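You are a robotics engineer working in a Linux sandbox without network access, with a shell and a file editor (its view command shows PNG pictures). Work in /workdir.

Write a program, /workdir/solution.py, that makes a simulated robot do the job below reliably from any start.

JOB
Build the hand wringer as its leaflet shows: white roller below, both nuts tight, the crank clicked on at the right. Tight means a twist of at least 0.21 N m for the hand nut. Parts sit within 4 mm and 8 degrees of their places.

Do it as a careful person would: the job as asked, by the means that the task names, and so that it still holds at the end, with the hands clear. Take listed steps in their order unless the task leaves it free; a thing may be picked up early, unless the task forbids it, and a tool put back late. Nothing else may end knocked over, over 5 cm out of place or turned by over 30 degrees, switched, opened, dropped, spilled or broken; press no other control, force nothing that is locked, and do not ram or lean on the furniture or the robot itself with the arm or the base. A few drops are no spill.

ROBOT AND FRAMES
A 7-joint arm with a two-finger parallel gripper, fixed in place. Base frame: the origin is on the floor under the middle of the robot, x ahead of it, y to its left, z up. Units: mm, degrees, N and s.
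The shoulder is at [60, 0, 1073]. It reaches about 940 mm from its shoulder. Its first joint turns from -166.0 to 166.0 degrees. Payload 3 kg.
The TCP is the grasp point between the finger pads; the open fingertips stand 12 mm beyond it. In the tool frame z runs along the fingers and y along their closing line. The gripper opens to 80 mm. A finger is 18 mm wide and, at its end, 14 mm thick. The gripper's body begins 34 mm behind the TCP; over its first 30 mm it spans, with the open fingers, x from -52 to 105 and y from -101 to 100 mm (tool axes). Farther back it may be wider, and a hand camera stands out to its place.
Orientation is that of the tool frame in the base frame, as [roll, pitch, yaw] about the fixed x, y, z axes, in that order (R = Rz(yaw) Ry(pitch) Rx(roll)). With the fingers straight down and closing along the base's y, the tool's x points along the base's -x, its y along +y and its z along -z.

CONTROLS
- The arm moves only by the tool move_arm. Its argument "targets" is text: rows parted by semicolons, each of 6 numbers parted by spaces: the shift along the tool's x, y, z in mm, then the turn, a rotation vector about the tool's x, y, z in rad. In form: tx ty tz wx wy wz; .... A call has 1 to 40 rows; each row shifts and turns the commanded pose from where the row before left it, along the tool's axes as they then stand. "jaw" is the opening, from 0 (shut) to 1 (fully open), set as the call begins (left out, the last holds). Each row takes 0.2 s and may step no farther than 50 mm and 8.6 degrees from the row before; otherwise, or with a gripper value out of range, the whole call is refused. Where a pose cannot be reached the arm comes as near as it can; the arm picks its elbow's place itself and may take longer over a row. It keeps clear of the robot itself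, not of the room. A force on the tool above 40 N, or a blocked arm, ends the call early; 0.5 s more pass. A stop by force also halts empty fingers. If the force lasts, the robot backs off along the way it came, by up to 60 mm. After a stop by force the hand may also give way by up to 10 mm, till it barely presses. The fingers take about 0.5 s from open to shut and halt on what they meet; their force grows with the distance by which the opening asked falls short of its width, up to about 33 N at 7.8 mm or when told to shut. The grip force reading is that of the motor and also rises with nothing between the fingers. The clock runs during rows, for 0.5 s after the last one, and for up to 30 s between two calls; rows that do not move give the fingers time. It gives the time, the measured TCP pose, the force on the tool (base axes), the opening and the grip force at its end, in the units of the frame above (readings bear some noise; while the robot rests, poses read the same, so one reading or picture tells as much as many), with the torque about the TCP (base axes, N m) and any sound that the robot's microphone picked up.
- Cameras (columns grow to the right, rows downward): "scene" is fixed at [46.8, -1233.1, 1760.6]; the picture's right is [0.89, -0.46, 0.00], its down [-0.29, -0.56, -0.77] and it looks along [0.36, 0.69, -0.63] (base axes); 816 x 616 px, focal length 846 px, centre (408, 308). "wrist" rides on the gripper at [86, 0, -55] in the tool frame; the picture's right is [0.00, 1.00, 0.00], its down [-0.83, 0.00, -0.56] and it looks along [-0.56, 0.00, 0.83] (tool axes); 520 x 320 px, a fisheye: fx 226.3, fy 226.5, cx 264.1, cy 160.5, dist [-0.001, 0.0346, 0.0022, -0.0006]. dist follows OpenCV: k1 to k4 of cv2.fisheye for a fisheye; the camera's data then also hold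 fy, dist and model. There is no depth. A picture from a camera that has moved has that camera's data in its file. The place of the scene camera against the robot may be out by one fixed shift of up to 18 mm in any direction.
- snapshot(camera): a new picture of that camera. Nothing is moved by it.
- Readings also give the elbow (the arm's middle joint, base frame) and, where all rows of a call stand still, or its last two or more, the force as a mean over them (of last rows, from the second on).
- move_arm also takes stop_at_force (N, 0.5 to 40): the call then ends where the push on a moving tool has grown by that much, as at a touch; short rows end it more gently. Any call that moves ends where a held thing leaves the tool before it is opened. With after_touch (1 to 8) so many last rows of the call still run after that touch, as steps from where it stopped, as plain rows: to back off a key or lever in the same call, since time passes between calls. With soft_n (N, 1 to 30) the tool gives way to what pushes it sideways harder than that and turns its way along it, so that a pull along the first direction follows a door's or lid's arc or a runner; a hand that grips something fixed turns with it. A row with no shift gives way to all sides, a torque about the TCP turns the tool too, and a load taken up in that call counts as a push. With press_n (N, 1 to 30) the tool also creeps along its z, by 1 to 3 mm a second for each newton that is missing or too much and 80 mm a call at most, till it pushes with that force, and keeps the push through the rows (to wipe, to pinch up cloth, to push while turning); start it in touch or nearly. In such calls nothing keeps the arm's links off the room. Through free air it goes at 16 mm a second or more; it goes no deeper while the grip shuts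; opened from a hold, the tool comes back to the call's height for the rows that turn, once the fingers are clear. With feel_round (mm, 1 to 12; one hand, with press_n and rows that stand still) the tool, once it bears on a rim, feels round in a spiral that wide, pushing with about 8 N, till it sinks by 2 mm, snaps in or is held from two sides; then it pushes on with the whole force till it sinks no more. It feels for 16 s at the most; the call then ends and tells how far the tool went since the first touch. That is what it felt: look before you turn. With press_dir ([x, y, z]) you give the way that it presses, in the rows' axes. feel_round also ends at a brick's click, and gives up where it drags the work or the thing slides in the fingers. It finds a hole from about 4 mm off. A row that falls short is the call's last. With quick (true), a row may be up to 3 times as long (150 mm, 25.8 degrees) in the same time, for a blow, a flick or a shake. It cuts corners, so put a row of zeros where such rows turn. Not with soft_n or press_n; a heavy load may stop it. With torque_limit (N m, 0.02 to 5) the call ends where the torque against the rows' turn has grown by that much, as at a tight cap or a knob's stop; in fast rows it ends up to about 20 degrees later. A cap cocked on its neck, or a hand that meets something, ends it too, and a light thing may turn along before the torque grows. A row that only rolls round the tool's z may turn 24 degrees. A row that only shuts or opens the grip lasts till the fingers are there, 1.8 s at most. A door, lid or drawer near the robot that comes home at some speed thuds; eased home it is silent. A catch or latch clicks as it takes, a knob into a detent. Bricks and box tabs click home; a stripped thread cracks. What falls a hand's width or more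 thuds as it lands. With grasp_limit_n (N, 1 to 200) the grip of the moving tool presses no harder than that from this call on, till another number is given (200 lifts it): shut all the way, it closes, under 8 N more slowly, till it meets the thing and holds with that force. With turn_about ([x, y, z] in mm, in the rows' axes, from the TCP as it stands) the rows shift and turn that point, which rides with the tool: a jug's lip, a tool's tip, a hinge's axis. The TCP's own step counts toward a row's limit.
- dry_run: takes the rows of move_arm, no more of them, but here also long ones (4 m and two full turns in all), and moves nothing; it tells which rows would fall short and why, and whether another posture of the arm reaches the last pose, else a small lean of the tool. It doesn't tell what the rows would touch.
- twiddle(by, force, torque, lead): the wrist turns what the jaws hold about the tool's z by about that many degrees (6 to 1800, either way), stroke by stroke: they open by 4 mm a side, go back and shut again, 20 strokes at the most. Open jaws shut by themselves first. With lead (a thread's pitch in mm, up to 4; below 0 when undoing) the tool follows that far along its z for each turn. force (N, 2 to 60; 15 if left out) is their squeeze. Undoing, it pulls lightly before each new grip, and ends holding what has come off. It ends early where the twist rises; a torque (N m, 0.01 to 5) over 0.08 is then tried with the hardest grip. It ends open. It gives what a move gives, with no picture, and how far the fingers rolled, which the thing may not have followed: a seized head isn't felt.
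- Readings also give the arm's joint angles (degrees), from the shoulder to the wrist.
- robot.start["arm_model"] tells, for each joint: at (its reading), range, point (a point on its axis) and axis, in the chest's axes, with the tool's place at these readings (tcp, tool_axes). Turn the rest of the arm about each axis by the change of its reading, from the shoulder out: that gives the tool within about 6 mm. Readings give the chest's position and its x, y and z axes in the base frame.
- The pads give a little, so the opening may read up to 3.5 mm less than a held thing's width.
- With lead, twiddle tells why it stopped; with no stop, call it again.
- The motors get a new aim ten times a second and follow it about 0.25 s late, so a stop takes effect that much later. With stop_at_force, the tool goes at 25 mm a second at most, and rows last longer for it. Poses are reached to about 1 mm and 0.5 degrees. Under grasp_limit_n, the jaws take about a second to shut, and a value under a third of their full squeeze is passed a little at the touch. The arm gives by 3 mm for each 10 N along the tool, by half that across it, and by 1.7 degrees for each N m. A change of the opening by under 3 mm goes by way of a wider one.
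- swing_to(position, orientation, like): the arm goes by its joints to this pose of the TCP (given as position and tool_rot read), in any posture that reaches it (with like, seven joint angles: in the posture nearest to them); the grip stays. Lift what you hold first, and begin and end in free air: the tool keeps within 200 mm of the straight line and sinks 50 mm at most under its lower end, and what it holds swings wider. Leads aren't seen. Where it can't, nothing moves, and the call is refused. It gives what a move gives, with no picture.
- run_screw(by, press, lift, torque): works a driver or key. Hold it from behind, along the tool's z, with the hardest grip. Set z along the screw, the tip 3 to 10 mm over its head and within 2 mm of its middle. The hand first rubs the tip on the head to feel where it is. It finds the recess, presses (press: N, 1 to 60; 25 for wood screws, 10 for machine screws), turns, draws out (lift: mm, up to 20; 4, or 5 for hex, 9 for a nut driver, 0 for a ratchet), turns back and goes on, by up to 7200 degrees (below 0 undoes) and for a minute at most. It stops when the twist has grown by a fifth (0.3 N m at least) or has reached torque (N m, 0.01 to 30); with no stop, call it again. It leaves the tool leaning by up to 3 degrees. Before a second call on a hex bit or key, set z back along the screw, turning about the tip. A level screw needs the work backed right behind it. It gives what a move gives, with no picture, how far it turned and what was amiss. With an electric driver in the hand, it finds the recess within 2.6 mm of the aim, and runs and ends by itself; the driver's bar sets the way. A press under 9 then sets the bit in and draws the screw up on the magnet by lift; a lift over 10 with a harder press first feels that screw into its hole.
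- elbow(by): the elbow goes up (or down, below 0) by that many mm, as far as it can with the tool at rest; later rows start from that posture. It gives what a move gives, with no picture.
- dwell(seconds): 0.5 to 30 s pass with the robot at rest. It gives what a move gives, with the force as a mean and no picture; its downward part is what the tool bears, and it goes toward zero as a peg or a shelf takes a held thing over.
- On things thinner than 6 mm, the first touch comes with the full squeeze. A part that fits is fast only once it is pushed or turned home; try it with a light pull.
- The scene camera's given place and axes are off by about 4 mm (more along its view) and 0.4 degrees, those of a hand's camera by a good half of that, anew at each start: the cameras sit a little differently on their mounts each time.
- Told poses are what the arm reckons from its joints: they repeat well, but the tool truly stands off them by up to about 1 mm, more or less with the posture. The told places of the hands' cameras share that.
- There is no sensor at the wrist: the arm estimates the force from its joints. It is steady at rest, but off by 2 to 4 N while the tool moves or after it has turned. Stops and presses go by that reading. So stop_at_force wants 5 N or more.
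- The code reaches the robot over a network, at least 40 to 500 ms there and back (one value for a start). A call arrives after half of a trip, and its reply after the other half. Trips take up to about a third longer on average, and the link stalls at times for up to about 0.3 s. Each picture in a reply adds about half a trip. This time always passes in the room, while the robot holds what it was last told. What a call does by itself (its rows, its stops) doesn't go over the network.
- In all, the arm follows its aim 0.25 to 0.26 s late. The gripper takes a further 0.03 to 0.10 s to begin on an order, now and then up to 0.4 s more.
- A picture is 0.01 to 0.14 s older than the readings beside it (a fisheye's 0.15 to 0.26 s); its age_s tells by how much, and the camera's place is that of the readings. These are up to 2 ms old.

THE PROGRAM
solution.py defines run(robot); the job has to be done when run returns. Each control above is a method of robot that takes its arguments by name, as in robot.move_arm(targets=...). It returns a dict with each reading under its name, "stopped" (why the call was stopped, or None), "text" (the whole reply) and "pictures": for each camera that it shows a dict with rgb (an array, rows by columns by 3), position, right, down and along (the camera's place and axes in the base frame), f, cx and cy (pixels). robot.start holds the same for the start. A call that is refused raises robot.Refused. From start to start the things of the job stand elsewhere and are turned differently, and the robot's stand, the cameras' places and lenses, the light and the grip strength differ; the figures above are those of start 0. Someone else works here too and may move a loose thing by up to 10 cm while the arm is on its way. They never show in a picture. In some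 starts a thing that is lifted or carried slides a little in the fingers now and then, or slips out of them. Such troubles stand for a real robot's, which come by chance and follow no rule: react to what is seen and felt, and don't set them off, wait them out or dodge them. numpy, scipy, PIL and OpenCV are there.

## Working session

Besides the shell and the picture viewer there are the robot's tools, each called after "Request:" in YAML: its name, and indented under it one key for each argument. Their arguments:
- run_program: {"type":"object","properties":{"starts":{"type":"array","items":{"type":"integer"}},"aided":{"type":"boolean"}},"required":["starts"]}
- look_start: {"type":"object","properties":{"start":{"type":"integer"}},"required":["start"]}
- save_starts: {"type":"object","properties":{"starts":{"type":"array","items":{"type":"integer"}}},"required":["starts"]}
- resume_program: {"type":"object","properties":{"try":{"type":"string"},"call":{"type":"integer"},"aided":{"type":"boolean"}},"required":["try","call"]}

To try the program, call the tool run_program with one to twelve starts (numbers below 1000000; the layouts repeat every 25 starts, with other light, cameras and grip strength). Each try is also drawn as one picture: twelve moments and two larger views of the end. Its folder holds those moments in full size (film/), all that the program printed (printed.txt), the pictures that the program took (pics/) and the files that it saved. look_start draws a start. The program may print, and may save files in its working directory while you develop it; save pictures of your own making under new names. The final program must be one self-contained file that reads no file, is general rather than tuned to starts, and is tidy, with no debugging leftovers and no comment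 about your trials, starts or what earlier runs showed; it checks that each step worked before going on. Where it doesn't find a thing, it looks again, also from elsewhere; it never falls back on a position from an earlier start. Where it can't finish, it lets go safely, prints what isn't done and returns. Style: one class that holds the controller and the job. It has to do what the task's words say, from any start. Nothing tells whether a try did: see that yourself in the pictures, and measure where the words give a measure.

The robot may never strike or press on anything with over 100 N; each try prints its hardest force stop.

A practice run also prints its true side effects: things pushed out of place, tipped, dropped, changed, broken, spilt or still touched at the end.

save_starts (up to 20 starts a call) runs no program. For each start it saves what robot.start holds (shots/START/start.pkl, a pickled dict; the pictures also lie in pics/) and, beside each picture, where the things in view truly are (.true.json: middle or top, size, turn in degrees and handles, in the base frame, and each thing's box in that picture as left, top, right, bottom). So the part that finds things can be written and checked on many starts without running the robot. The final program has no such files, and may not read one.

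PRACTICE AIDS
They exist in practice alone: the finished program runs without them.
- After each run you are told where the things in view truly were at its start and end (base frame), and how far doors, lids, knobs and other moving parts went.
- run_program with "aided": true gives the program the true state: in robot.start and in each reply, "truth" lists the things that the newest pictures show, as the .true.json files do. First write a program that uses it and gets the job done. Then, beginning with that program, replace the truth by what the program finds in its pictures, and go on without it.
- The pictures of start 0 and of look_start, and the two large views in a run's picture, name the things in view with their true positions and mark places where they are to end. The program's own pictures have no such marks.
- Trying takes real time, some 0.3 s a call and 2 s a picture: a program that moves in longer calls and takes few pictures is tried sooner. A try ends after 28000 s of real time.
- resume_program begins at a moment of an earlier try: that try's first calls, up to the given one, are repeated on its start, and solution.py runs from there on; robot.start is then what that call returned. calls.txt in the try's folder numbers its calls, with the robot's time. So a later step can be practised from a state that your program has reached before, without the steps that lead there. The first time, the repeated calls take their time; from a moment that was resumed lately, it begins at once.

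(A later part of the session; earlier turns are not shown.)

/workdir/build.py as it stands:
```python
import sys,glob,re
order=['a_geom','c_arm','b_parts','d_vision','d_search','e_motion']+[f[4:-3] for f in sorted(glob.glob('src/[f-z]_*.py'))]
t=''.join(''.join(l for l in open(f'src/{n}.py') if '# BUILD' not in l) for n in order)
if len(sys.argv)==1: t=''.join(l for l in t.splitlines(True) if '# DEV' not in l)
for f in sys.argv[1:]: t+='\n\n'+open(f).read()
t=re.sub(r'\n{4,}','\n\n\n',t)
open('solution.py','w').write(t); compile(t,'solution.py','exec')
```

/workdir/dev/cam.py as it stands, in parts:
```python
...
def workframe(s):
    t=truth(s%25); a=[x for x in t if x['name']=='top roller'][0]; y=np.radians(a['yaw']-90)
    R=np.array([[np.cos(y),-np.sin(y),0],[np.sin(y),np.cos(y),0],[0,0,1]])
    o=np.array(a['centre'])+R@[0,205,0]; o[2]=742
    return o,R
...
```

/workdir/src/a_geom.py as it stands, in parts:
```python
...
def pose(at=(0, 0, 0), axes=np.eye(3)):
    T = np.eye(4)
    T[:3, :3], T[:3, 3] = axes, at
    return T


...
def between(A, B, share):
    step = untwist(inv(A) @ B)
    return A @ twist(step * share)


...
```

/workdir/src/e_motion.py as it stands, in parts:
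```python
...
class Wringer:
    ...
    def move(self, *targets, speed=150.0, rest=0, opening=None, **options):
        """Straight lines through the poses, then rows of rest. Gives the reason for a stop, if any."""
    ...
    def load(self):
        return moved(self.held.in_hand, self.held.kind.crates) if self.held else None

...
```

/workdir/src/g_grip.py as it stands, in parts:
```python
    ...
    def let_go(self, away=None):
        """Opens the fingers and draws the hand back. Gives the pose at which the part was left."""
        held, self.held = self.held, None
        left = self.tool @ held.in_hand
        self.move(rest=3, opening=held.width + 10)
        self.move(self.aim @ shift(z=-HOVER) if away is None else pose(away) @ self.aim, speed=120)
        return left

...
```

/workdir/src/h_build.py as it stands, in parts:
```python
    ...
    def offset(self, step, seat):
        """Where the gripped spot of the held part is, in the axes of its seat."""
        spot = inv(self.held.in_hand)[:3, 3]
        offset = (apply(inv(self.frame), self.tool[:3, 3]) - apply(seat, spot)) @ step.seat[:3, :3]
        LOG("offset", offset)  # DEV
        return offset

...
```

```bash
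cd /workdir && cat > dev/q.py <<'EOF'
import sys; sys.path.insert(0,'/workdir/dev'); from sub import sub
sub('e_motion','''        self.clicked = self.clicked or any(sound in str(reply.get("heard")) for sound in ("snap", "click"))
''','''        for sound in re.findall("snap|click|pop", str(reply.get("heard"))):
            self.clicked = sound != "pop"
''')
sub('a_geom','import itertools\n','import itertools\nimport re\n')
sub('h_build','''        """Pushes the crank onto the shaft, tries it with a light pull and leaves the roller in the middle of its play."""''',
'''        """Pushes the crank onto the shaft till it clicks. A short, light pull tries it and draws the roller back
        to the middle of its play."""''',
'''            pushed, outward = self.tool, self.frame[:3, 0]
            if self.offset(step, seat)[2] < 4 or self.clicked:
                holds = self.move(pose(11 * outward) @ self.aim, stop_at_force=7, speed=8)
                if holds and self.offset(step, seat)[2] < 6:
                    self.move(between(pushed, self.tool, 0.5), speed=8)
                    return self.let_go()
''','''            outward = self.frame[:3, 0]
            self.move(pose(1.5 * outward) @ self.tool, speed=8)
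            if self.clicked:
                return self.let_go()
''')
EOF
python dev/q.py; python build.py dev/harness.py; cat > dev/tl.py <<'EOF'
import sys,glob,json,numpy as np
sys.path.insert(0,'/workdir/dev'); import cam as C
run=sys.argv[1]; o,R=C.workframe(int(run.split('start')[1])%25)
T=[l.split()[:2] for l in open(f'/workdir/runs/{run}/calls.txt') if 'snapshot' in l]
P=sorted(glob.glob(f'/workdir/runs/{run}/pics/*wrist.json'),key=lambda p:int(p.split('/')[-1].split('_')[0]))[1:]
for (c,t),p in zip(T,P):
    if float(sys.argv[2])<float(t)<float(sys.argv[3]):
        j=json.load(open(p)); print('c'+c,t,p.split('/')[-1][:-11],((np.array(j['position'])-o)@R).round(),(np.array(j['along'])@R).round(1))
EOF
python dev/tl.py 022_start109 340 640
```

```text
c201 345.5 234 [-406.  138.  138.] [ 0.2 -0.2 -1. ]
c206 354.2 239 [-332.  -68.  247.] [-0.  -0.3 -1. ]
c208 357.4 241 [-257. -113.  240.] [-0.4  0.  -0.9]
c210 361.3 244 [-340.  -92.  164.] [-0.1  0.4 -0.9]
c213 365.6 247 [-273.  -21.  113.] [-0.5 -0.2 -0.8]
c217 371.7 251 [-273.  -19.  111.] [-0.5 -0.2 -0.8]
c222 378.7 256 [-125.   86.  237.] [-0.  -0.6 -0.8]
c228 385.9 263 [-124.   86.  255.] [-0.  -0.6 -0.8]
c232 392.2 267 [-487.    1.  160.] [ 0.3 -0.3 -0.9]
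c235 397.1 270 [-360.   10.   99.] [-0.6 -0.3 -0.7]
c239 405.3 275 [-364.    4.   98.] [-0.6 -0.3 -0.7]
c244 412.9 280 [126. 104. 188.] [-0.  -0.9 -0.4]
c250 419.9 286 [126. 104. 206.] [-0.  -0.9 -0.4]
c255 428.2 292 [-449.  -84.  161.] [ 0.2 -0.3 -0.9]
c258 434.2 295 [-363. -183.  116.] [-0.4  0.4 -0.8]
c262 440.0 299 [-362. -183.  116.] [-0.4  0.4 -0.8]
c266 447.5 304 [-124.   88.  241.] [-0.  -0.6 -0.8]
c272 454.5 310 [-124.   89.  257.] [-0.  -0.6 -0.8]
c276 463.7 314 [-204.  -24.  296.] [ 0.5  0.1 -0.8]
c278 470.0 316 [-188. -317.  149.] [ 0.2  0.3 -0.9]
c283 478.9 322 [-154. -155.   68.] [-0.1 -0.8 -0.6]
c287 484.6 326 [-152. -167.   69.] [-0.1 -0.8 -0.6]
c293 494.3 332 [119. -26. 286.] [ 0.2  0.6 -0.8]
c300 510.2 340 [120. -27. 298.] [ 0.1  0.6 -0.8]
c305 524.4 346 [443. -64. 232.] [-0.4  0.  -0.9]
c308 528.1 349 [ 369. -151.  113.] [ 0.   0.6 -0.8]
c312 533.6 353 [ 370. -152.  114.] [ 0.   0.6 -0.8]
c317 539.4 358 [ 86.  -2. 269.] [-0.6 -0.  -0.8]
c324 552.5 366 [ 88.   0. 285.] [-0.6  0.  -0.8]
c331 568.9 373 [   3. -197.  410.] [ 0.   0.6 -0.8]
c333 577.6 375 [-209.  -50.  325.] [ 0.5  0.3 -0.8]
c335 582.6 378 [211. -47. 326.] [-0.5  0.3 -0.8]
c339 595.4 382 [135. -67. 148.] [ 0.4  0.4 -0.8]
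c345 602.5 388 [205.   1. 146.] [-0.3 -0.  -1. ]
c350 608.7 393 [204.   4. 145.] [-0.3 -0.1 -1. ]
c354 614.9 398 [179.  -5. 158.] [-0.3 -0.1 -1. ]
c357 619.4 401 [399.   9. 157.] [ 0.   0.3 -1. ]
c364 629.7 408 [381.  24. 168.] [ 0.1 -0.2 -1. ]
c366 631.9 410 [373.  37. 162.] [ 0.2 -0.3 -0.9]
c369 639.6 413 [481.  19. 113.] [-0.5 -0.2 -0.8]
```

```bash
cd /workdir && ls && ls runs | tail -20 && wc -l src/*.py && grep -n "def click_on" -A70 src/h_build.py
```

```text
build.py
dev
lg
lh
pics
resume.txt
runs
shots
solution.py
src
start0
v
021_start28
021_start29
021_start42
022_start100
022_start105
022_start106
022_start107
022_start109
022_start112
022_start114
022_start115
022_start116
022_start120
022_start121
022_start124
023_start105
023_start109
023_start112
023_start116
023_start121
  155 src/a_geom.py
  176 src/b_parts.py
  132 src/c_arm.py
  179 src/d_search.py
  206 src/d_vision.py
  221 src/e_motion.py
  171 src/f_find.py
  337 src/g_grip.py
  255 src/h_build.py
 1832 total
82:    def click_on(self, step):
83-        """Pushes the crank onto the shaft till it clicks. A short, light pull tries it and draws the roller back
84-        to the middle of its play."""
85-        for radius, force in ((3, 12), (5, 14), (5, 17)):
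86-            seat, self.clicked = self.line_up(step), False
87-            self.move(self.over(step, seat, -3), stop_at_force=6, speed=10)
88-            for _ in range(2):
89-                if not self.clicked:
90-                    self.feel(step, radius, force)
91-            outward = self.frame[:3, 0]
92-            self.move(pose(1.5 * outward) @ self.tool, speed=8)
93-            if self.clicked:
94-                return self.let_go()
95-            self.move(pose((step.entry + 12 - self.offset(step, seat)[2]) * outward) @ self.aim, stop_at_force=12, speed=20)
96-        raise Trouble("the crank does not click on")
97-
98-    def inspect(self, step, views):
99-        """Where the views show the step's part on or above its seat."""
100-        sort, seat = step.kind, self.frame @ step.seat
101-        screens = self.screens(seat[:3, 3], self.built.get(step.name))
102-        if sort.long:
103-            shifts = np.mgrid[-12:13:2, -4:5:2, 0:step.entry:2].reshape(3, -1).T
104-        else:
105-            shifts = np.outer(np.arange(-3, 3), EZ)
106-        shifts, guesses = shifts @ seat[:3, :3].T, []
107-        rolls = range(0, 360, 6) if sort is CRANK else range(0, 60, 6) if sort is NUT else (0,)
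108-        for roll, height in itertools.product(rolls, (0,) if sort.long else np.arange(2, step.entry, 6)):
109-            T = seat @ shift(z=height) @ turn(EZ, roll)
110-            scores = likeness(sort, T, views, shifts, screens, rough=True)
111-            guesses.append((scores.max(), pose(shifts[scores.argmax()]) @ T))
112-        guesses = [seat] + [guess for _, guess in sorted(guesses, key=lambda guess: -guess[0])[:3]]
113-        readings = [fit(sort.body, T, views, (1.5, 1.5, 1.5, 1, 1, 4), (3, 2, 1.5), screens, T) for T in guesses]
114-        scores = np.array([rating(sort, T, views, screens) for T in readings])
115-        best = scores.argmax() if scores.max() > 1.15 * scores[0] else 0
116-        part = Record(kind=sort, pose=readings[best], score=scores[best], tipped=True, offset=(inv(seat) @ readings[best])[:3, 3])
117-        SEEN("built", part, views)  # DEV
118-        return part
119-
120-    def confirm(self, step):
121-        """Looks at the part just put in. It stays on the list of built parts only if it sits in its place."""
122-        middle = apply(self.frame @ step.seat, step.kind.spot)
123-        facing = heading(self.frame[:3, 1] if step.kind.long else self.frame[:3, 3] - middle)
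124-        self.move(rest=1, opening=80)
125-        views = []
126-        for turned in (None, 0, 60):
127-            views.append(self.look() if turned is None else self.look_at(middle, 170, facing + turned))
128-            if not self.check_frame(views) and turned:
129-                self.find_frame_again()
130-                views = [self.look_at(apply(self.frame @ step.seat, step.kind.spot), 170, facing)]
131-            part = self.inspect(step, views)
132-            TRUTH(step.kind.name.split()[-1])  # DEV
133-            seated = (np.abs(part.offset) < (3, 3, step.slack + 3 if step.kind is NUT else 3)).all()
134-            if seated and part.score > (0.22 if turned is None else 0.16):
135-                self.built[step.name] = part
136-                return
137-        del self.built[step.name]
138-        if part.score > 0.15 and step.kind.long:
139-            self.loose.append(part)
140-        self.hint(step.kind, middle)
141-        raise Trouble(f"the {step.name} is not seen in its place")
142-
143-    def put_in(self, step):
144-        if step.name not in self.built:
145-            if step.kind.long and step.kind is not PAN:
146-                self.make_room(step)
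147-            self.fetch(step)
148-            try:
149-                (self.click_on if step.kind is CRANK else self.lower_in)(step)
150-            except Lost:
151-                if np.linalg.norm((inv(self.frame @ step.seat) @ self.tool)[:2, 3]) > 30:
152-                    raise
```

```bash
cd /workdir && cat src/h_build.py
```

```text
    # ------------------------------------------------------------ building

    def over(self, step, seat, height):
        """The tool pose that has the held part this far above its seat."""
        return self.frame @ pose(height * step.seat[:3, 2]) @ seat @ inv(self.held.in_hand)

    def offset(self, step, seat):
        """Where the gripped spot of the held part is, in the axes of its seat."""
        spot = inv(self.held.in_hand)[:3, 3]
        offset = (apply(inv(self.frame), self.tool[:3, 3]) - apply(seat, spot)) @ step.seat[:3, :3]
        LOG("offset", offset)  # DEV
        return offset

    def check_frame(self, views, frame=None):
        """Follows the frame, which stands loose on the board. False if the views show that it is not there."""
        frame = self.frame if frame is None else frame
        screens = [(part.kind.body, frame @ inv(self.frame) @ part.pose) for part in self.built.values()]
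        screens += [(self.held.kind.body, self.tool @ self.held.in_hand)] if self.held else []
        shown = sum(outline(FRAME.body, frame, view, screens).lengths.sum() for view in views)
        if shown < 300:
            return True
        frame = fit(FRAME.body, frame, views, (1.5, 1.5, 0.3, 0.02, 0.02, 0.2), (4, 3, 2, 1.5), screens, frame)
        SEEN("frame", Record(kind=FRAME, pose=frame, score=f"{rating(FRAME, frame, views, screens):.2f} L{shown:.0f}"), views)  # DEV
        score = rating(FRAME, frame, views, screens)
        if score < 0.2:
            return shown < 1000 or score == 0
        for part in self.built.values():
            part.pose = frame @ inv(self.frame) @ part.pose
        self.frame = frame
        return True

    def find_frame_again(self):
        view = self.look_at(apply(self.frame, 60 * EZ), 400, heading(self.frame[:3, 1]))
        places = itertools.product(range(-120, 121, 30), range(-120, 121, 30), range(-28, 29, 4))
        frame = scan(FRAME, [self.frame @ shift(x, y) @ turn(EZ, yaw) for x, y, yaw in places], [view], (10, 10, 0.3, 0.02, 0.02, 3))
        if not self.check_frame([view], frame) and not self.check_frame([view]):
            raise Trouble("the frame is nowhere to be seen")
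        for s in SIDES:
            self.check_frame([view, self.look_at(apply(self.frame, (s * POST_X, 0, 150)), 200, heading(self.frame[:3, 1]) + s * 60)])

    def line_up(self, step):
        """Brings the held part before its place. Gives its seat, turned to suit the hold."""
        for _ in range(3):
            before = self.held.in_hand
            plan = self.choose_grip(self.held, self.present_hold(), *self.seats(step))
            if not plan:
                break
            seat = pose(-step.slack * step.seat[:3, 2]) @ inv(self.frame) @ plan.end
            self.travel(self.over(step, seat, step.entry + 12))
            view = self.look()
            self.check_hold(view)
            if not self.check_frame([view]):
                raise Upset("the frame is not where it was")
            if gap(before, self.held.in_hand)[1] < 5:
                self.move(self.over(step, seat, step.entry + 10), self.over(step, seat, step.entry + 4), speed=50)
                MARK("lined")  # DEV
                return seat
        raise Trouble(f"the {step.name} sits badly in the fingers")

    def feel(self, step, radius, force):
        self.move(rest=10, press_n=force, feel_round=radius, press_dir=self.in_tool(-(self.frame @ step.seat)[:3, 2]))

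    def lower_in(self, step):
        """Lowers the held part into its place, feeling for it where it catches, and lets go once it is deep enough.
        The pan is always felt in, as it stands hardly higher with one end on its rim."""
        deep_enough = lambda: self.offset(step, seat)[2] < step.slack + 2.5
        for radius in (3, 6):
            seat = self.line_up(step)
            self.move(self.over(step, seat, step.slack - 1), stop_at_force=7, speed=15)
            for _ in range(2):
                if not deep_enough():
                    self.feel(step, radius, 8)
            if deep_enough():
                if step.kind is PAN:
                    self.feel(step, 3, 8)
                    self.offset(step, seat)  # DEV
                return self.let_go(away=EZ * (step.entry - step.slack + 30))
            self.move(shift(z=step.entry + 12 - self.offset(step, seat)[2]) @ self.aim, speed=50)
        raise Trouble(f"the {step.name} does not go in")

    def click_on(self, step):
        """Pushes the crank onto the shaft till it clicks. A short, light pull tries it and draws the roller back
        to the middle of its play."""
        for radius, force in ((3, 12), (5, 14), (5, 17)):
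            seat, self.clicked = self.line_up(step), False
            self.move(self.over(step, seat, -3), stop_at_force=6, speed=10)
            for _ in range(2):
                if not self.clicked:
                    self.feel(step, radius, force)
            outward = self.frame[:3, 0]
            self.move(pose(1.5 * outward) @ self.tool, speed=8)
            if self.clicked:
                return self.let_go()
            self.move(pose((step.entry + 12 - self.offset(step, seat)[2]) * outward) @ self.aim, stop_at_force=12, speed=20)
        raise Trouble("the crank does not click on")

    def inspect(self, step, views):
        """Where the views show the step's part on or above its seat."""
        sort, seat = step.kind, self.frame @ step.seat
        screens = self.screens(seat[:3, 3], self.built.get(step.name))
        if sort.long:
            shifts = np.mgrid[-12:13:2, -4:5:2, 0:step.entry:2].reshape(3, -1).T
        else:
            shifts = np.outer(np.arange(-3, 3), EZ)
        shifts, guesses = shifts @ seat[:3, :3].T, []
        rolls = range(0, 360, 6) if sort is CRANK else range(0, 60, 6) if sort is NUT else (0,)
        for roll, height in itertools.product(rolls, (0,) if sort.long else np.arange(2, step.entry, 6)):
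            T = seat @ shift(z=height) @ turn(EZ, roll)
            scores = likeness(sort, T, views, shifts, screens, rough=True)
            guesses.append((scores.max(), pose(shifts[scores.argmax()]) @ T))
        guesses = [seat] + [guess for _, guess in sorted(guesses, key=lambda guess: -guess[0])[:3]]
        readings = [fit(sort.body, T, views, (1.5, 1.5, 1.5, 1, 1, 4), (3, 2, 1.5), screens, T) for T in guesses]
        scores = np.array([rating(sort, T, views, screens) for T in readings])
        best = scores.argmax() if scores.max() > 1.15 * scores[0] else 0
        part = Record(kind=sort, pose=readings[best], score=scores[best], tipped=True, offset=(inv(seat) @ readings[best])[:3, 3])
        SEEN("built", part, views)  # DEV
        return part

    def confirm(self, step):
        """Looks at the part just put in. It stays on the list of built parts only if it sits in its place."""
        middle = apply(self.frame @ step.seat, step.kind.spot)
        facing = heading(self.frame[:3, 1] if step.kind.long else self.frame[:3, 3] - middle)
        self.move(rest=1, opening=80)
        views = []
        for turned in (None, 0, 60):
            views.append(self.look() if turned is None else self.look_at(middle, 170, facing + turned))
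            if not self.check_frame(views) and turned:
                self.find_frame_again()
                views = [self.look_at(apply(self.frame @ step.seat, step.kind.spot), 170, facing)]
            part = self.inspect(step, views)
            TRUTH(step.kind.name.split()[-1])  # DEV
            seated = (np.abs(part.offset) < (3, 3, step.slack + 3 if step.kind is NUT else 3)).all()
            if seated and part.score > (0.22 if turned is None else 0.16):
                self.built[step.name] = part
                return
        del self.built[step.name]
        if part.score > 0.15 and step.kind.long:
            self.loose.append(part)
        self.hint(step.kind, middle)
        raise Trouble(f"the {step.name} is not seen in its place")

    def put_in(self, step):
        if step.name not in self.built:
            if step.kind.long and step.kind is not PAN:
                self.make_room(step)
            self.fetch(step)
            try:
                (self.click_on if step.kind is CRANK else self.lower_in)(step)
            except Lost:
                if np.linalg.norm((inv(self.frame @ step.seat) @ self.tool)[:2, 3]) > 30:
                    raise
            self.built[step.name] = Record(kind=step.kind, pose=self.frame @ step.seat)
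        self.confirm(step)

    def twists(self, count, degrees, enough=np.inf):
        """Rolls the hand clockwise in steps and gives the torque against it after each."""
        torques = []
        while len(torques) < count and max(torques, default=0) < enough:
            self.move(self.aim @ turn(EZ, degrees))
            torques.append(self.reply["ft_torque"][2])
        LOG("   torques", np.array(torques))  # DEV
        return np.array(torques)

    def take_nut(self, nut, roll=0.0):
        """Puts the open fingers round a nut on its stud, with the wrist this far from the middle of its range."""
        tools = np.array([aimed(-EZ, turn(EZ, yaw)[:3, 0], nut.pose[:3, 3] + 15 * EZ) for yaw in range(0, 360, 10)])
        joints, spare = postures(self.arm, tools)
        tool = tools[np.where(spare > 0, np.abs(joints[:, 6] - (self.arm.low + self.arm.high)[6] / 2 - roll), 999).argmin()]
        self.move(rest=1, opening=46)
        self.travel(shift(z=30) @ tool)
        if self.move(tool, stop_at_force=10, speed=25) and gap(self.tool, tool)[0] > 3:
            raise Trouble("the fingers met something on their way to the nut")

    def tighten(self, step):
        """Runs a nut down till it is seen on the beam, then turns it on till the twist is well over the one asked."""
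        felt = [0.0]
        for _ in range(6):
            self.take_nut(self.built[step.name])
            turns = np.clip(self.built[step.name].offset[2] / THREAD + 0.5, 1, 3)
            stopped = self.note(self.robot.twiddle(by=round(360 * turns), lead=THREAD, torque=TIGHT))
            self.settle(self.tool)
            self.move(shift(z=25) @ self.aim, opening=60)
            view = self.look()
            self.check_frame([view])
            nut = self.inspect(step, [view])
            TRUTH("nut")  # DEV
            if nut.score > 0.12:
                self.built[step.name] = nut
            if self.built[step.name].offset[2] > (3 if stopped else 1):
                continue
            self.take_nut(self.built[step.name], -40)
            start = self.aim
            for _ in range(4):
                idle = self.twists(6, 4).mean()
                self.move(rest=3, opening=0)
                felt.append(np.sort(self.twists(12, 5, idle + 2.8 * TIGHT) - idle)[-2:].mean())
                LOG("twist", felt[-1], idle)  # DEV
                self.move(rest=2, opening=46)
                if any(min(felt[-strokes:]) > margin * TIGHT for strokes, margin in ((1, 2.1), (2, 1.5), (3, 1.3))):
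                    self.move(shift(z=40) @ self.aim)
                    return
                self.move(start)
        raise Trouble(f"the {step.name} does not get tight")

    # ------------------------------------------------------------ the job

    def insist(self, action, *arguments, tries=6):
        """Does something, and tries again with empty hands when it goes wrong."""
        upset = False
        for attempt in range(tries):
            try:
                if upset and self.wood is not None:
                    self.move(shift(z=60) @ self.aim, speed=50)
                    self.find_frame_again()
                if self.held:
                    self.set_down(self.held.origin)
                return action(*arguments)
            except (Trouble, ValueError, self.robot.Refused) as trouble:
                upset = isinstance(trouble, Upset)
                LOG("TROUBLE", trouble)  # DEV
                if attempt == tries - 1:
                    raise Trouble(str(trouble)) from trouble
                print(f"Trying again: {trouble}.")

    def get_bearings(self):
        if getattr(self, "resumed", False): return  # DEV
        self.survey([self.find_workplace()])

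    def stand_back(self):
        self.move(self.way_out(self.aim, self.joints)[0], speed=100)
        self.move(shift(z=40) @ self.aim, opening=80)

    def work(self):
        to_do = list(LEAFLET)
        to_do = [step for step in to_do if step.name not in self.built]  # DEV
        try:
            self.insist(self.get_bearings, tries=3)
            while to_do:
                MARK(to_do[0].name)  # DEV
                self.insist(self.put_in, to_do[0])
                if to_do[0].kind is NUT:
                    self.insist(self.tighten, to_do[0], tries=2)
                to_do.pop(0)
            print("The wringer is built.")
        except Trouble as trouble:
            print(f"Stopped: {trouble}. Not done: {', '.join(step.name for step in to_do)}.")
        MARK("end")  # DEV
        if self.frame is not None:
            with contextlib.suppress(Trouble):
                self.insist(self.stand_back, tries=3)


def run(robot):
    Wringer(robot).work()
```

```bash
cd /workdir && cat src/e_motion.py
```

```text
from d_search import *  # BUILD


HOVER = 45.0


class Trouble(Exception):
    """A step did not go as planned."""


class Lost(Trouble):
    """The held part has fallen."""


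class Upset(Trouble):
    """The frame may have been moved."""


class Barred(Trouble):
    """There is no clear way to a pose."""


class Wringer:
    """The controller and the job."""

    def __init__(self, robot):
        self.robot = robot
        self.arm = read_arm(robot.start)
        self.clicked = False
        self.note(robot.start)
        self.aim = self.tool
        self.told_mount = inv(self.tool) @ camera_pose(robot.start["pictures"]["wrist"])
        self.mount = self.told_mount.copy()
        self.frame = self.board = self.card = self.wood = self.held = None
        self.loose, self.built, self.hints, self.mirages, self.failed_grips = [], {}, {}, [], []

    # ------------------------------------------------------------ moving

    def note(self, reply):
        self.reply = reply
        self.tool = pose(reply["position"], Rotation.from_euler("xyz", reply["tool_rot"], degrees=True).as_matrix())
        self.joints, self.force = np.array(reply["joint angles"]), np.array(reply["contact_force"])
        self.width = reply["width"]
        for sound in re.findall("snap|click|pop", str(reply.get("heard"))):
            self.clicked = sound != "pop"
        return reply["stopped"]

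    def move(self, *targets, speed=150.0, rest=0, opening=None, **options):
        """Straight lines through the poses, then rows of rest. Gives the reason for a stop, if any."""
        rows, here = [], self.aim
        for target in targets:
            distance, degrees = gap(here, target)
            count = int(max(distance / (0.2 * speed), degrees / 7.5)) + 1
            path = [between(here, target, k / count) for k in range(count + 1)]
            rows += [untwist(inv(a) @ b) for a, b in zip(path, path[1:])]
            here = target
        rows += [np.zeros(6)] * rest
        if opening is not None:
            options["jaw"] = float(np.clip(opening / 80, 0, 1))
        for first in range(0, len(rows), 40):
            text = "; ".join(" ".join(f"{value:.5f}" for value in row) for row in rows[first:first + 40])
            if self.note(self.robot.move_arm(targets=text, **options)):
                break
        self.settle(here)
        return self.reply["stopped"]

    def settle(self, aim):
        """Keeps track of the commanded pose, and notices when the held part is gone."""
        distance, degrees = gap(aim, self.tool)
        self.aim = aim if distance < 1.3 and degrees < 0.7 and not self.reply["stopped"] else self.tool
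        if self.held and self.width < self.held.width - 5:
            sort, self.held = self.held.kind, None
            self.hint(sort, self.tool[:3, 3])
            raise Lost(f"the {sort.name} slipped out of the fingers")

    def in_tool(self, direction):
        return (direction @ self.tool[:3, :3]).round(3).tolist()

    def parts(self, without=None):
        return [part for part in self.loose + list(self.built.values()) if part is not without]

    def card_crates(self):
        return moved(self.frame, [BEHIND]) if self.card is None else moved(self.card, CARD.crates)

    def obstacles(self, without=None, floor=True):
        column = moved(pose(self.arm.points[1]), [crate(-100, 100, -100, 100, -400, 100)])
        return np.concatenate([column, moved(self.board, BOARD.crates[0 if floor else 2:]), moved(self.frame, FRAME.crates),
                               self.card_crates()] + [moved(part.pose, part.kind.crates) for part in self.parts(without)])

    def clearance(self, tools, opening, load=None, without=None, joints=None, floor=True):
        """Room round the hand at each tool pose. load is what it holds, as crates in the tool frame."""
        own = hand_crates(opening) if load is None else np.concatenate([hand_crates(opening), load])
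        movers = moved(np.reshape(tools, (-1, 4, 4)), own)
        if joints is not None:
            movers = np.concatenate([movers, forearm_crates(*forward(self.arm, joints)[1:])], 1)
        fixed = self.obstacles(without, floor)
        return np.concatenate([separation(movers[k:k + 100], fixed) for k in range(0, len(movers), 100)])

    def load(self):
        return moved(self.held.in_hand, self.held.kind.crates) if self.held else None

    def way_out(self, tool, joints):
        """The nearest pose, straight up or straight back from this one, with room to swing; and its posture."""
        best = (-np.inf, tool, joints)
        for way in (EZ, -tool[:3, 2]):
            tools = np.array([pose(length * way) @ tool for length in range(0, 280, 10)])
            path, miss = solve(self.arm, tools, joints, 25)
            room = self.clearance(tools, self.width, self.load(), joints=path)
            room[(miss > 1) | (leeway(self.arm, path) < 1)] = -1
            k = np.argmax(np.minimum(room, 18))
            if k == 0 and room[0] >= 18:
                return tool, joints
            worth = min(room[1:k + 1].min(initial=room[k]), 4) + 0.1 * min(room[k], 18) - 0.01 * k
            if worth > best[0]:
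                best = worth, tools[k], path[k]
        return best[1:]

    def route(self, goal):
        """Postures that lead to the goal posture, no higher than it takes to pass clear of everything."""
        ends = np.array([self.joints, goal])
        tools = forward(self.arm, ends)[0]
        best = None
        for height in self.board[2, 3] + np.array([-100, 90, 130, 180, 230, 270, 310, 350, 400]):
            raised = tools.copy()
            raised[:, 2, 3] = np.maximum(tools[:, 2, 3], height)
            middle = solve(self.arm, raised, ends, 25, spare=4)[0]
            stops = [ends[0], *middle[tools[:, 2, 3] < height - 5], ends[1]]
            path = np.concatenate([np.linspace(a, b, int(np.abs((b - a) * [1, 1, 1, 1, .4, .4, .3]).max() / 1.5) + 3)
                                   for a, b in zip(stops, stops[1:])])
            along = forward(self.arm, path)[0]
            room = self.clearance(along, self.width, self.load(), joints=path)
            away = np.linalg.norm(along[:, None, :3, 3] - tools[:, :3, 3], axis=2)
            spare = (room - np.minimum(25, (room[[0, -1]] - 3 + 0.06 * away).min(1))).min()
            if best is None or spare > best[0] + 0.5:
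                best = spare, stops[1:], room.min() - min(room[0], room[-1], 7)
            if spare >= 0:
                return stops[1:]
        if best[2] < -1:
            raise Barred("there is no clear way for the arm")
        return best[1]

    def travel(self, target, goal=None):
        """Goes to a pose: straight out of and into tight places, and by the joints through the free air between."""
        if goal is None:
            (goal,), (room,) = postures(self.arm, target)
            if room < 0:
                raise Trouble("a pose is out of reach")
        out = self.way_out(self.aim, self.joints)[0]
        if gap(out, self.aim)[0] > 1 and self.move(out, speed=120):
            raise Upset(f"the arm met something ({self.reply['stopped']})")
        gate, goal = self.way_out(target, goal)
        stops = self.route(goal)
        for stop in stops:
            start = self.joints
            legs = int(np.abs((stop - start) * [1, 1, 1, 1, .5, .5, .2]).max() / 50) + 1
            for k in range(1, legs + 1):
                joints = start + (stop - start) * k / legs
                self.swing(gate if stop is stops[-1] and k == legs else forward(self.arm, joints)[0][0], joints)
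        if gap(gate, target)[0] > 1 and self.move(target, speed=100):
            raise Upset(f"the arm met something ({self.reply['stopped']})")

    def swing(self, target, joints):
        angles = Rotation.from_matrix(target[:3, :3]).as_euler("xyz", degrees=True)
        before = self.joints  # DEV
        try:
            stopped = self.note(self.robot.swing_to(position=target[:3, 3].tolist(), orientation=angles.tolist(),
                                                    like=joints.tolist()))
            self.settle(target)
        except self.robot.Refused:
            if np.abs(joints - self.joints).max() > 15:
                halfway = (joints + self.joints) / 2
                self.swing(forward(self.arm, halfway)[0][0], halfway)
                return self.swing(target, joints)
            stopped = self.move(target)
        if np.abs(self.joints - joints).max() > 8: LOG("   POSTURE from", before, "wanted", joints, "got", self.joints)  # DEV
        if stopped or gap(self.tool, target)[0] > 12:
            raise Upset(f"the arm did not get there ({stopped})")

    # ------------------------------------------------------------ looking

    def look(self):
        """A picture of the hand camera, once the arm has come to rest."""
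        time.sleep(0.35)
        picture = self.robot.snapshot(camera="wrist")["pictures"]["wrist"]
        self.tool = camera_pose(picture) @ inv(self.told_mount)
        view = make_view(picture, self.tool @ self.mount, self.tool, self.width)
        view.index = KEEP(picture, view)  # DEV
        if self.wood is not None:
            view.wood[1:] = self.wood[1:]
            balance(view, self.board).wood[1:] = self.wood[1:]
        return view

    def look_at(self, point, distance, facing=None, unlike=None, lean=0.0):
        """Takes a picture of a point from that far. facing is the wanted heading of the view, unlike one to avoid;
        lean tips the camera toward looking straight down."""
        outward = unit((point - self.arm.points[1]) * [1, 1, 0])
        spot = apply(self.mount, distance * unit([0, -0.1, 1]))
        tools, cost = [], []
        for yaw, tilt, pitch in itertools.product(range(0, 360, 15), (0, -12, 12, 24, 36), {lean, lean / 2, 0.0}):
            T = turn(np.cross(outward, EZ), tilt) @ turn(EZ, yaw) @ aimed(-EZ, -EX) @ turn(EY, pitch)
            tools.append(pose(point - apply(T, spot)) @ T)
            off = lambda other: abs((yaw - other + 180) % 360 - 180)
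            cost.append(abs(tilt) + abs(pitch - lean) + (0 if facing is None else off(facing))
                        + (0 if unlike is None else 2 * max(0, 80 - off(unlike))))
        tools, cost = np.array(tools), np.array(cost)
        for body, T in self.screens(point)[:-1 if self.held else None]:
            here = apply(inv(T), point)
            if not inside(body, here + 3 * np.r_[np.eye(3), -np.eye(3)]).any():
                cost += 150 * blocked(body, here, (inv(T) @ tools @ self.mount)[:, :3, 3], 1)
        joints, room = postures(self.arm, tools)
        good = np.flatnonzero(room > 4)
        if len(good):
            good = good[self.clearance(tools[good], self.width, self.load(), joints=joints[good]) > 18]
        cost += 0.08 * np.abs(joints - self.joints).max(1) + np.maximum(0, 20 - room) + (20 - joints[:, 5]).clip(0, 20)
        for best in good[cost[good].argsort()][:20:4]:
            with contextlib.suppress(Barred):
                self.travel(tools[best], joints[best])
                return self.look()
        if distance > 500:
            raise Trouble("a place cannot be looked at")
        return self.look_at(point, distance + 50, facing, unlike, lean)
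```

```bash
cd /workdir && rm -f resume.txt.bak && cat dev/harness.py | head -80 && cat resume.txt && python build.py dev/harness.py
```

```text
import pickle, os, io, json, traceback
np.set_printoptions(suppress=True, linewidth=220, precision=2)
_D = Record(log=None, pics=[], seen=[], calls=0, w=None, truth=None, t0=time.process_time())
_KINDS = {k.name: k for k in (FRAME, PAN, BLOCK, PAD, BUFFER, BEAM, NUT, CRANK, WHITE_ROLLER, BLUE_ROLLER, BOARD)}
def _f(a):
    if isinstance(a, np.ndarray) and a.shape == (4, 4): a = np.r_[a[:3, 3], Rotation.from_matrix(a[:3, :3]).as_euler('xyz', degrees=True)]
    if isinstance(a, np.ndarray): return '[' + ' '.join('%.2f' % x if abs(x) < 10 else '%.1f' % x for x in a.ravel()) + ']'
    if isinstance(a, (float, np.floating)): return '%.2f' % a
    return str(a)
def LOG(*a):
    _D.log.write(' '.join(_f(x) for x in a) + '\n'); _D.log.flush()
def KEEP(picture, view):
    _D.pics.append(dict(pic=picture, tool=view.tool, width=view.width, call=_D.calls)); return len(_D.pics) - 1
def SEEN(what, part, views, T=None):
    T = part.pose if T is None else T
    _D.seen.append((what, part.kind.name, T, [getattr(v, 'index', -1) for v in views]))
    LOG(' #%d' % (len(_D.seen) - 1), what, part.kind.name, inv(_D.w.frame) @ T, 'score', getattr(part, 'score', 0), 'pics', _D.seen[-1][3])
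def TRUTH(*names):
    for t in _D.truth or ():
        p = apply(inv(_D.w.frame), t['centre'])
        if any(n in t['name'] for n in names) and abs(p[0]) < 220 and abs(p[1]) < 70: LOG('  truth', t['name'], p, t['tilt'], t['yaw'], t['foot_top_z'])
def OFF(sort, T, axes):
    name = {'white roller': 'drive roller', 'blue roller': 'top roller'}.get(sort.name, sort.name); m = apply(T, sort.middle)
    c = [np.array(t['centre']) - m for t in _D.truth or () if t['name'] == name]
    return min(c, key=np.linalg.norm) @ axes[:3, :3] if c else None
class _Robot:
    def __init__(s, r): s.r, s.start, s.Refused = r, r.start, r.Refused
    def __getattr__(s, n):
        def call(**k):
            try: r = getattr(s.r, n)(**k)
            except s.Refused as e:
                LOG('   c%d' % _D.calls, n, 'REFUSED', e); raise
            _D.calls += 1
            if n == 'snapshot': _D.truth = r.get('truth')
            if 'position' in r:
                F = _D.w.frame if _D.w is not None and _D.w.frame is not None else np.eye(4)
                extra = {a: b for a, b in r.items() if a not in ('position', 'tool_rot', 'contact_force', 'ft_torque', 'width', 'grip_force', 'joint angles', 'elbow', 'chest position', 'chest axes', 'time_s', 'text', 'truth', 'pictures', "joints allow a turn about the tool's z of") and b}
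                known = tuple(r) + ('Moved', 'Done')
                text = ' / '.join(l for l in r['text'].splitlines() if l.strip() and not l.startswith(known))
                LOG('   c%d' % _D.calls, 't%.0f' % r['time_s'], n[:5], ' '.join('%s=%s' % (a, _f(b)) for a, b in k.items() if a not in ('targets', 'position', 'orientation', 'like')), apply(inv(F), r['position']), 'F', np.array(r['contact_force']) @ F[:3, :3], 'w', r['width'], *(('g', r['grip_force']) if k.get('jaw') == 0 else ()), extra or '', text)
            return r
        return call
class _P(pickle.Pickler):
    def persistent_id(s, o): return o.name if isinstance(o, Record) and hasattr(o, 'sketch') else None
class _U(pickle.Unpickler):
    def persistent_load(s, n): return _KINDS[n]
def MARK(name):
    LOG('== MARK', name, 'call', _D.calls, 'cpu %.0f' % (time.process_time() - _D.t0))
    with open('state_%d.pkl' % _D.calls, 'wb') as f: _P(f).dump({k: v for k, v in vars(_D.w).items() if k not in ('robot', 'reply')})
def run(robot):
    _D.log = open('log.txt', 'w'); robot = _Robot(robot)
    try:
        if robot.start.get('time_s', 1) > 0:
            path = open('/workdir/resume.txt').read().strip()
            w = _D.w = Wringer.__new__(Wringer); w.card = None; w.hints = {}; w.mirages = []; w.failed_grips = []; vars(w).update(_U(open(path, 'rb')).load()); w.robot = robot; w.resumed = True; w.clicked = False
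            _D.calls = int(path.split('_')[-1][:-4]); w.reply = dict(stopped=None, text='')
        else: w = _D.w = Wringer(robot)
        (globals().get('EXPERIMENT') or Wringer.work)(w)
    except Exception:
        LOG(traceback.format_exc()); print('CRASH', traceback.format_exc()[-300:])
    finally:
        pickle.dump(dict(pics=_D.pics, seen=_D.seen, mount=_D.w.mount, frame=_D.w.frame, board=_D.w.board, wood=_D.w.wood), open('seen.pkl', 'wb'))
/workdir/runs/014_start17/state_386.pkl
```

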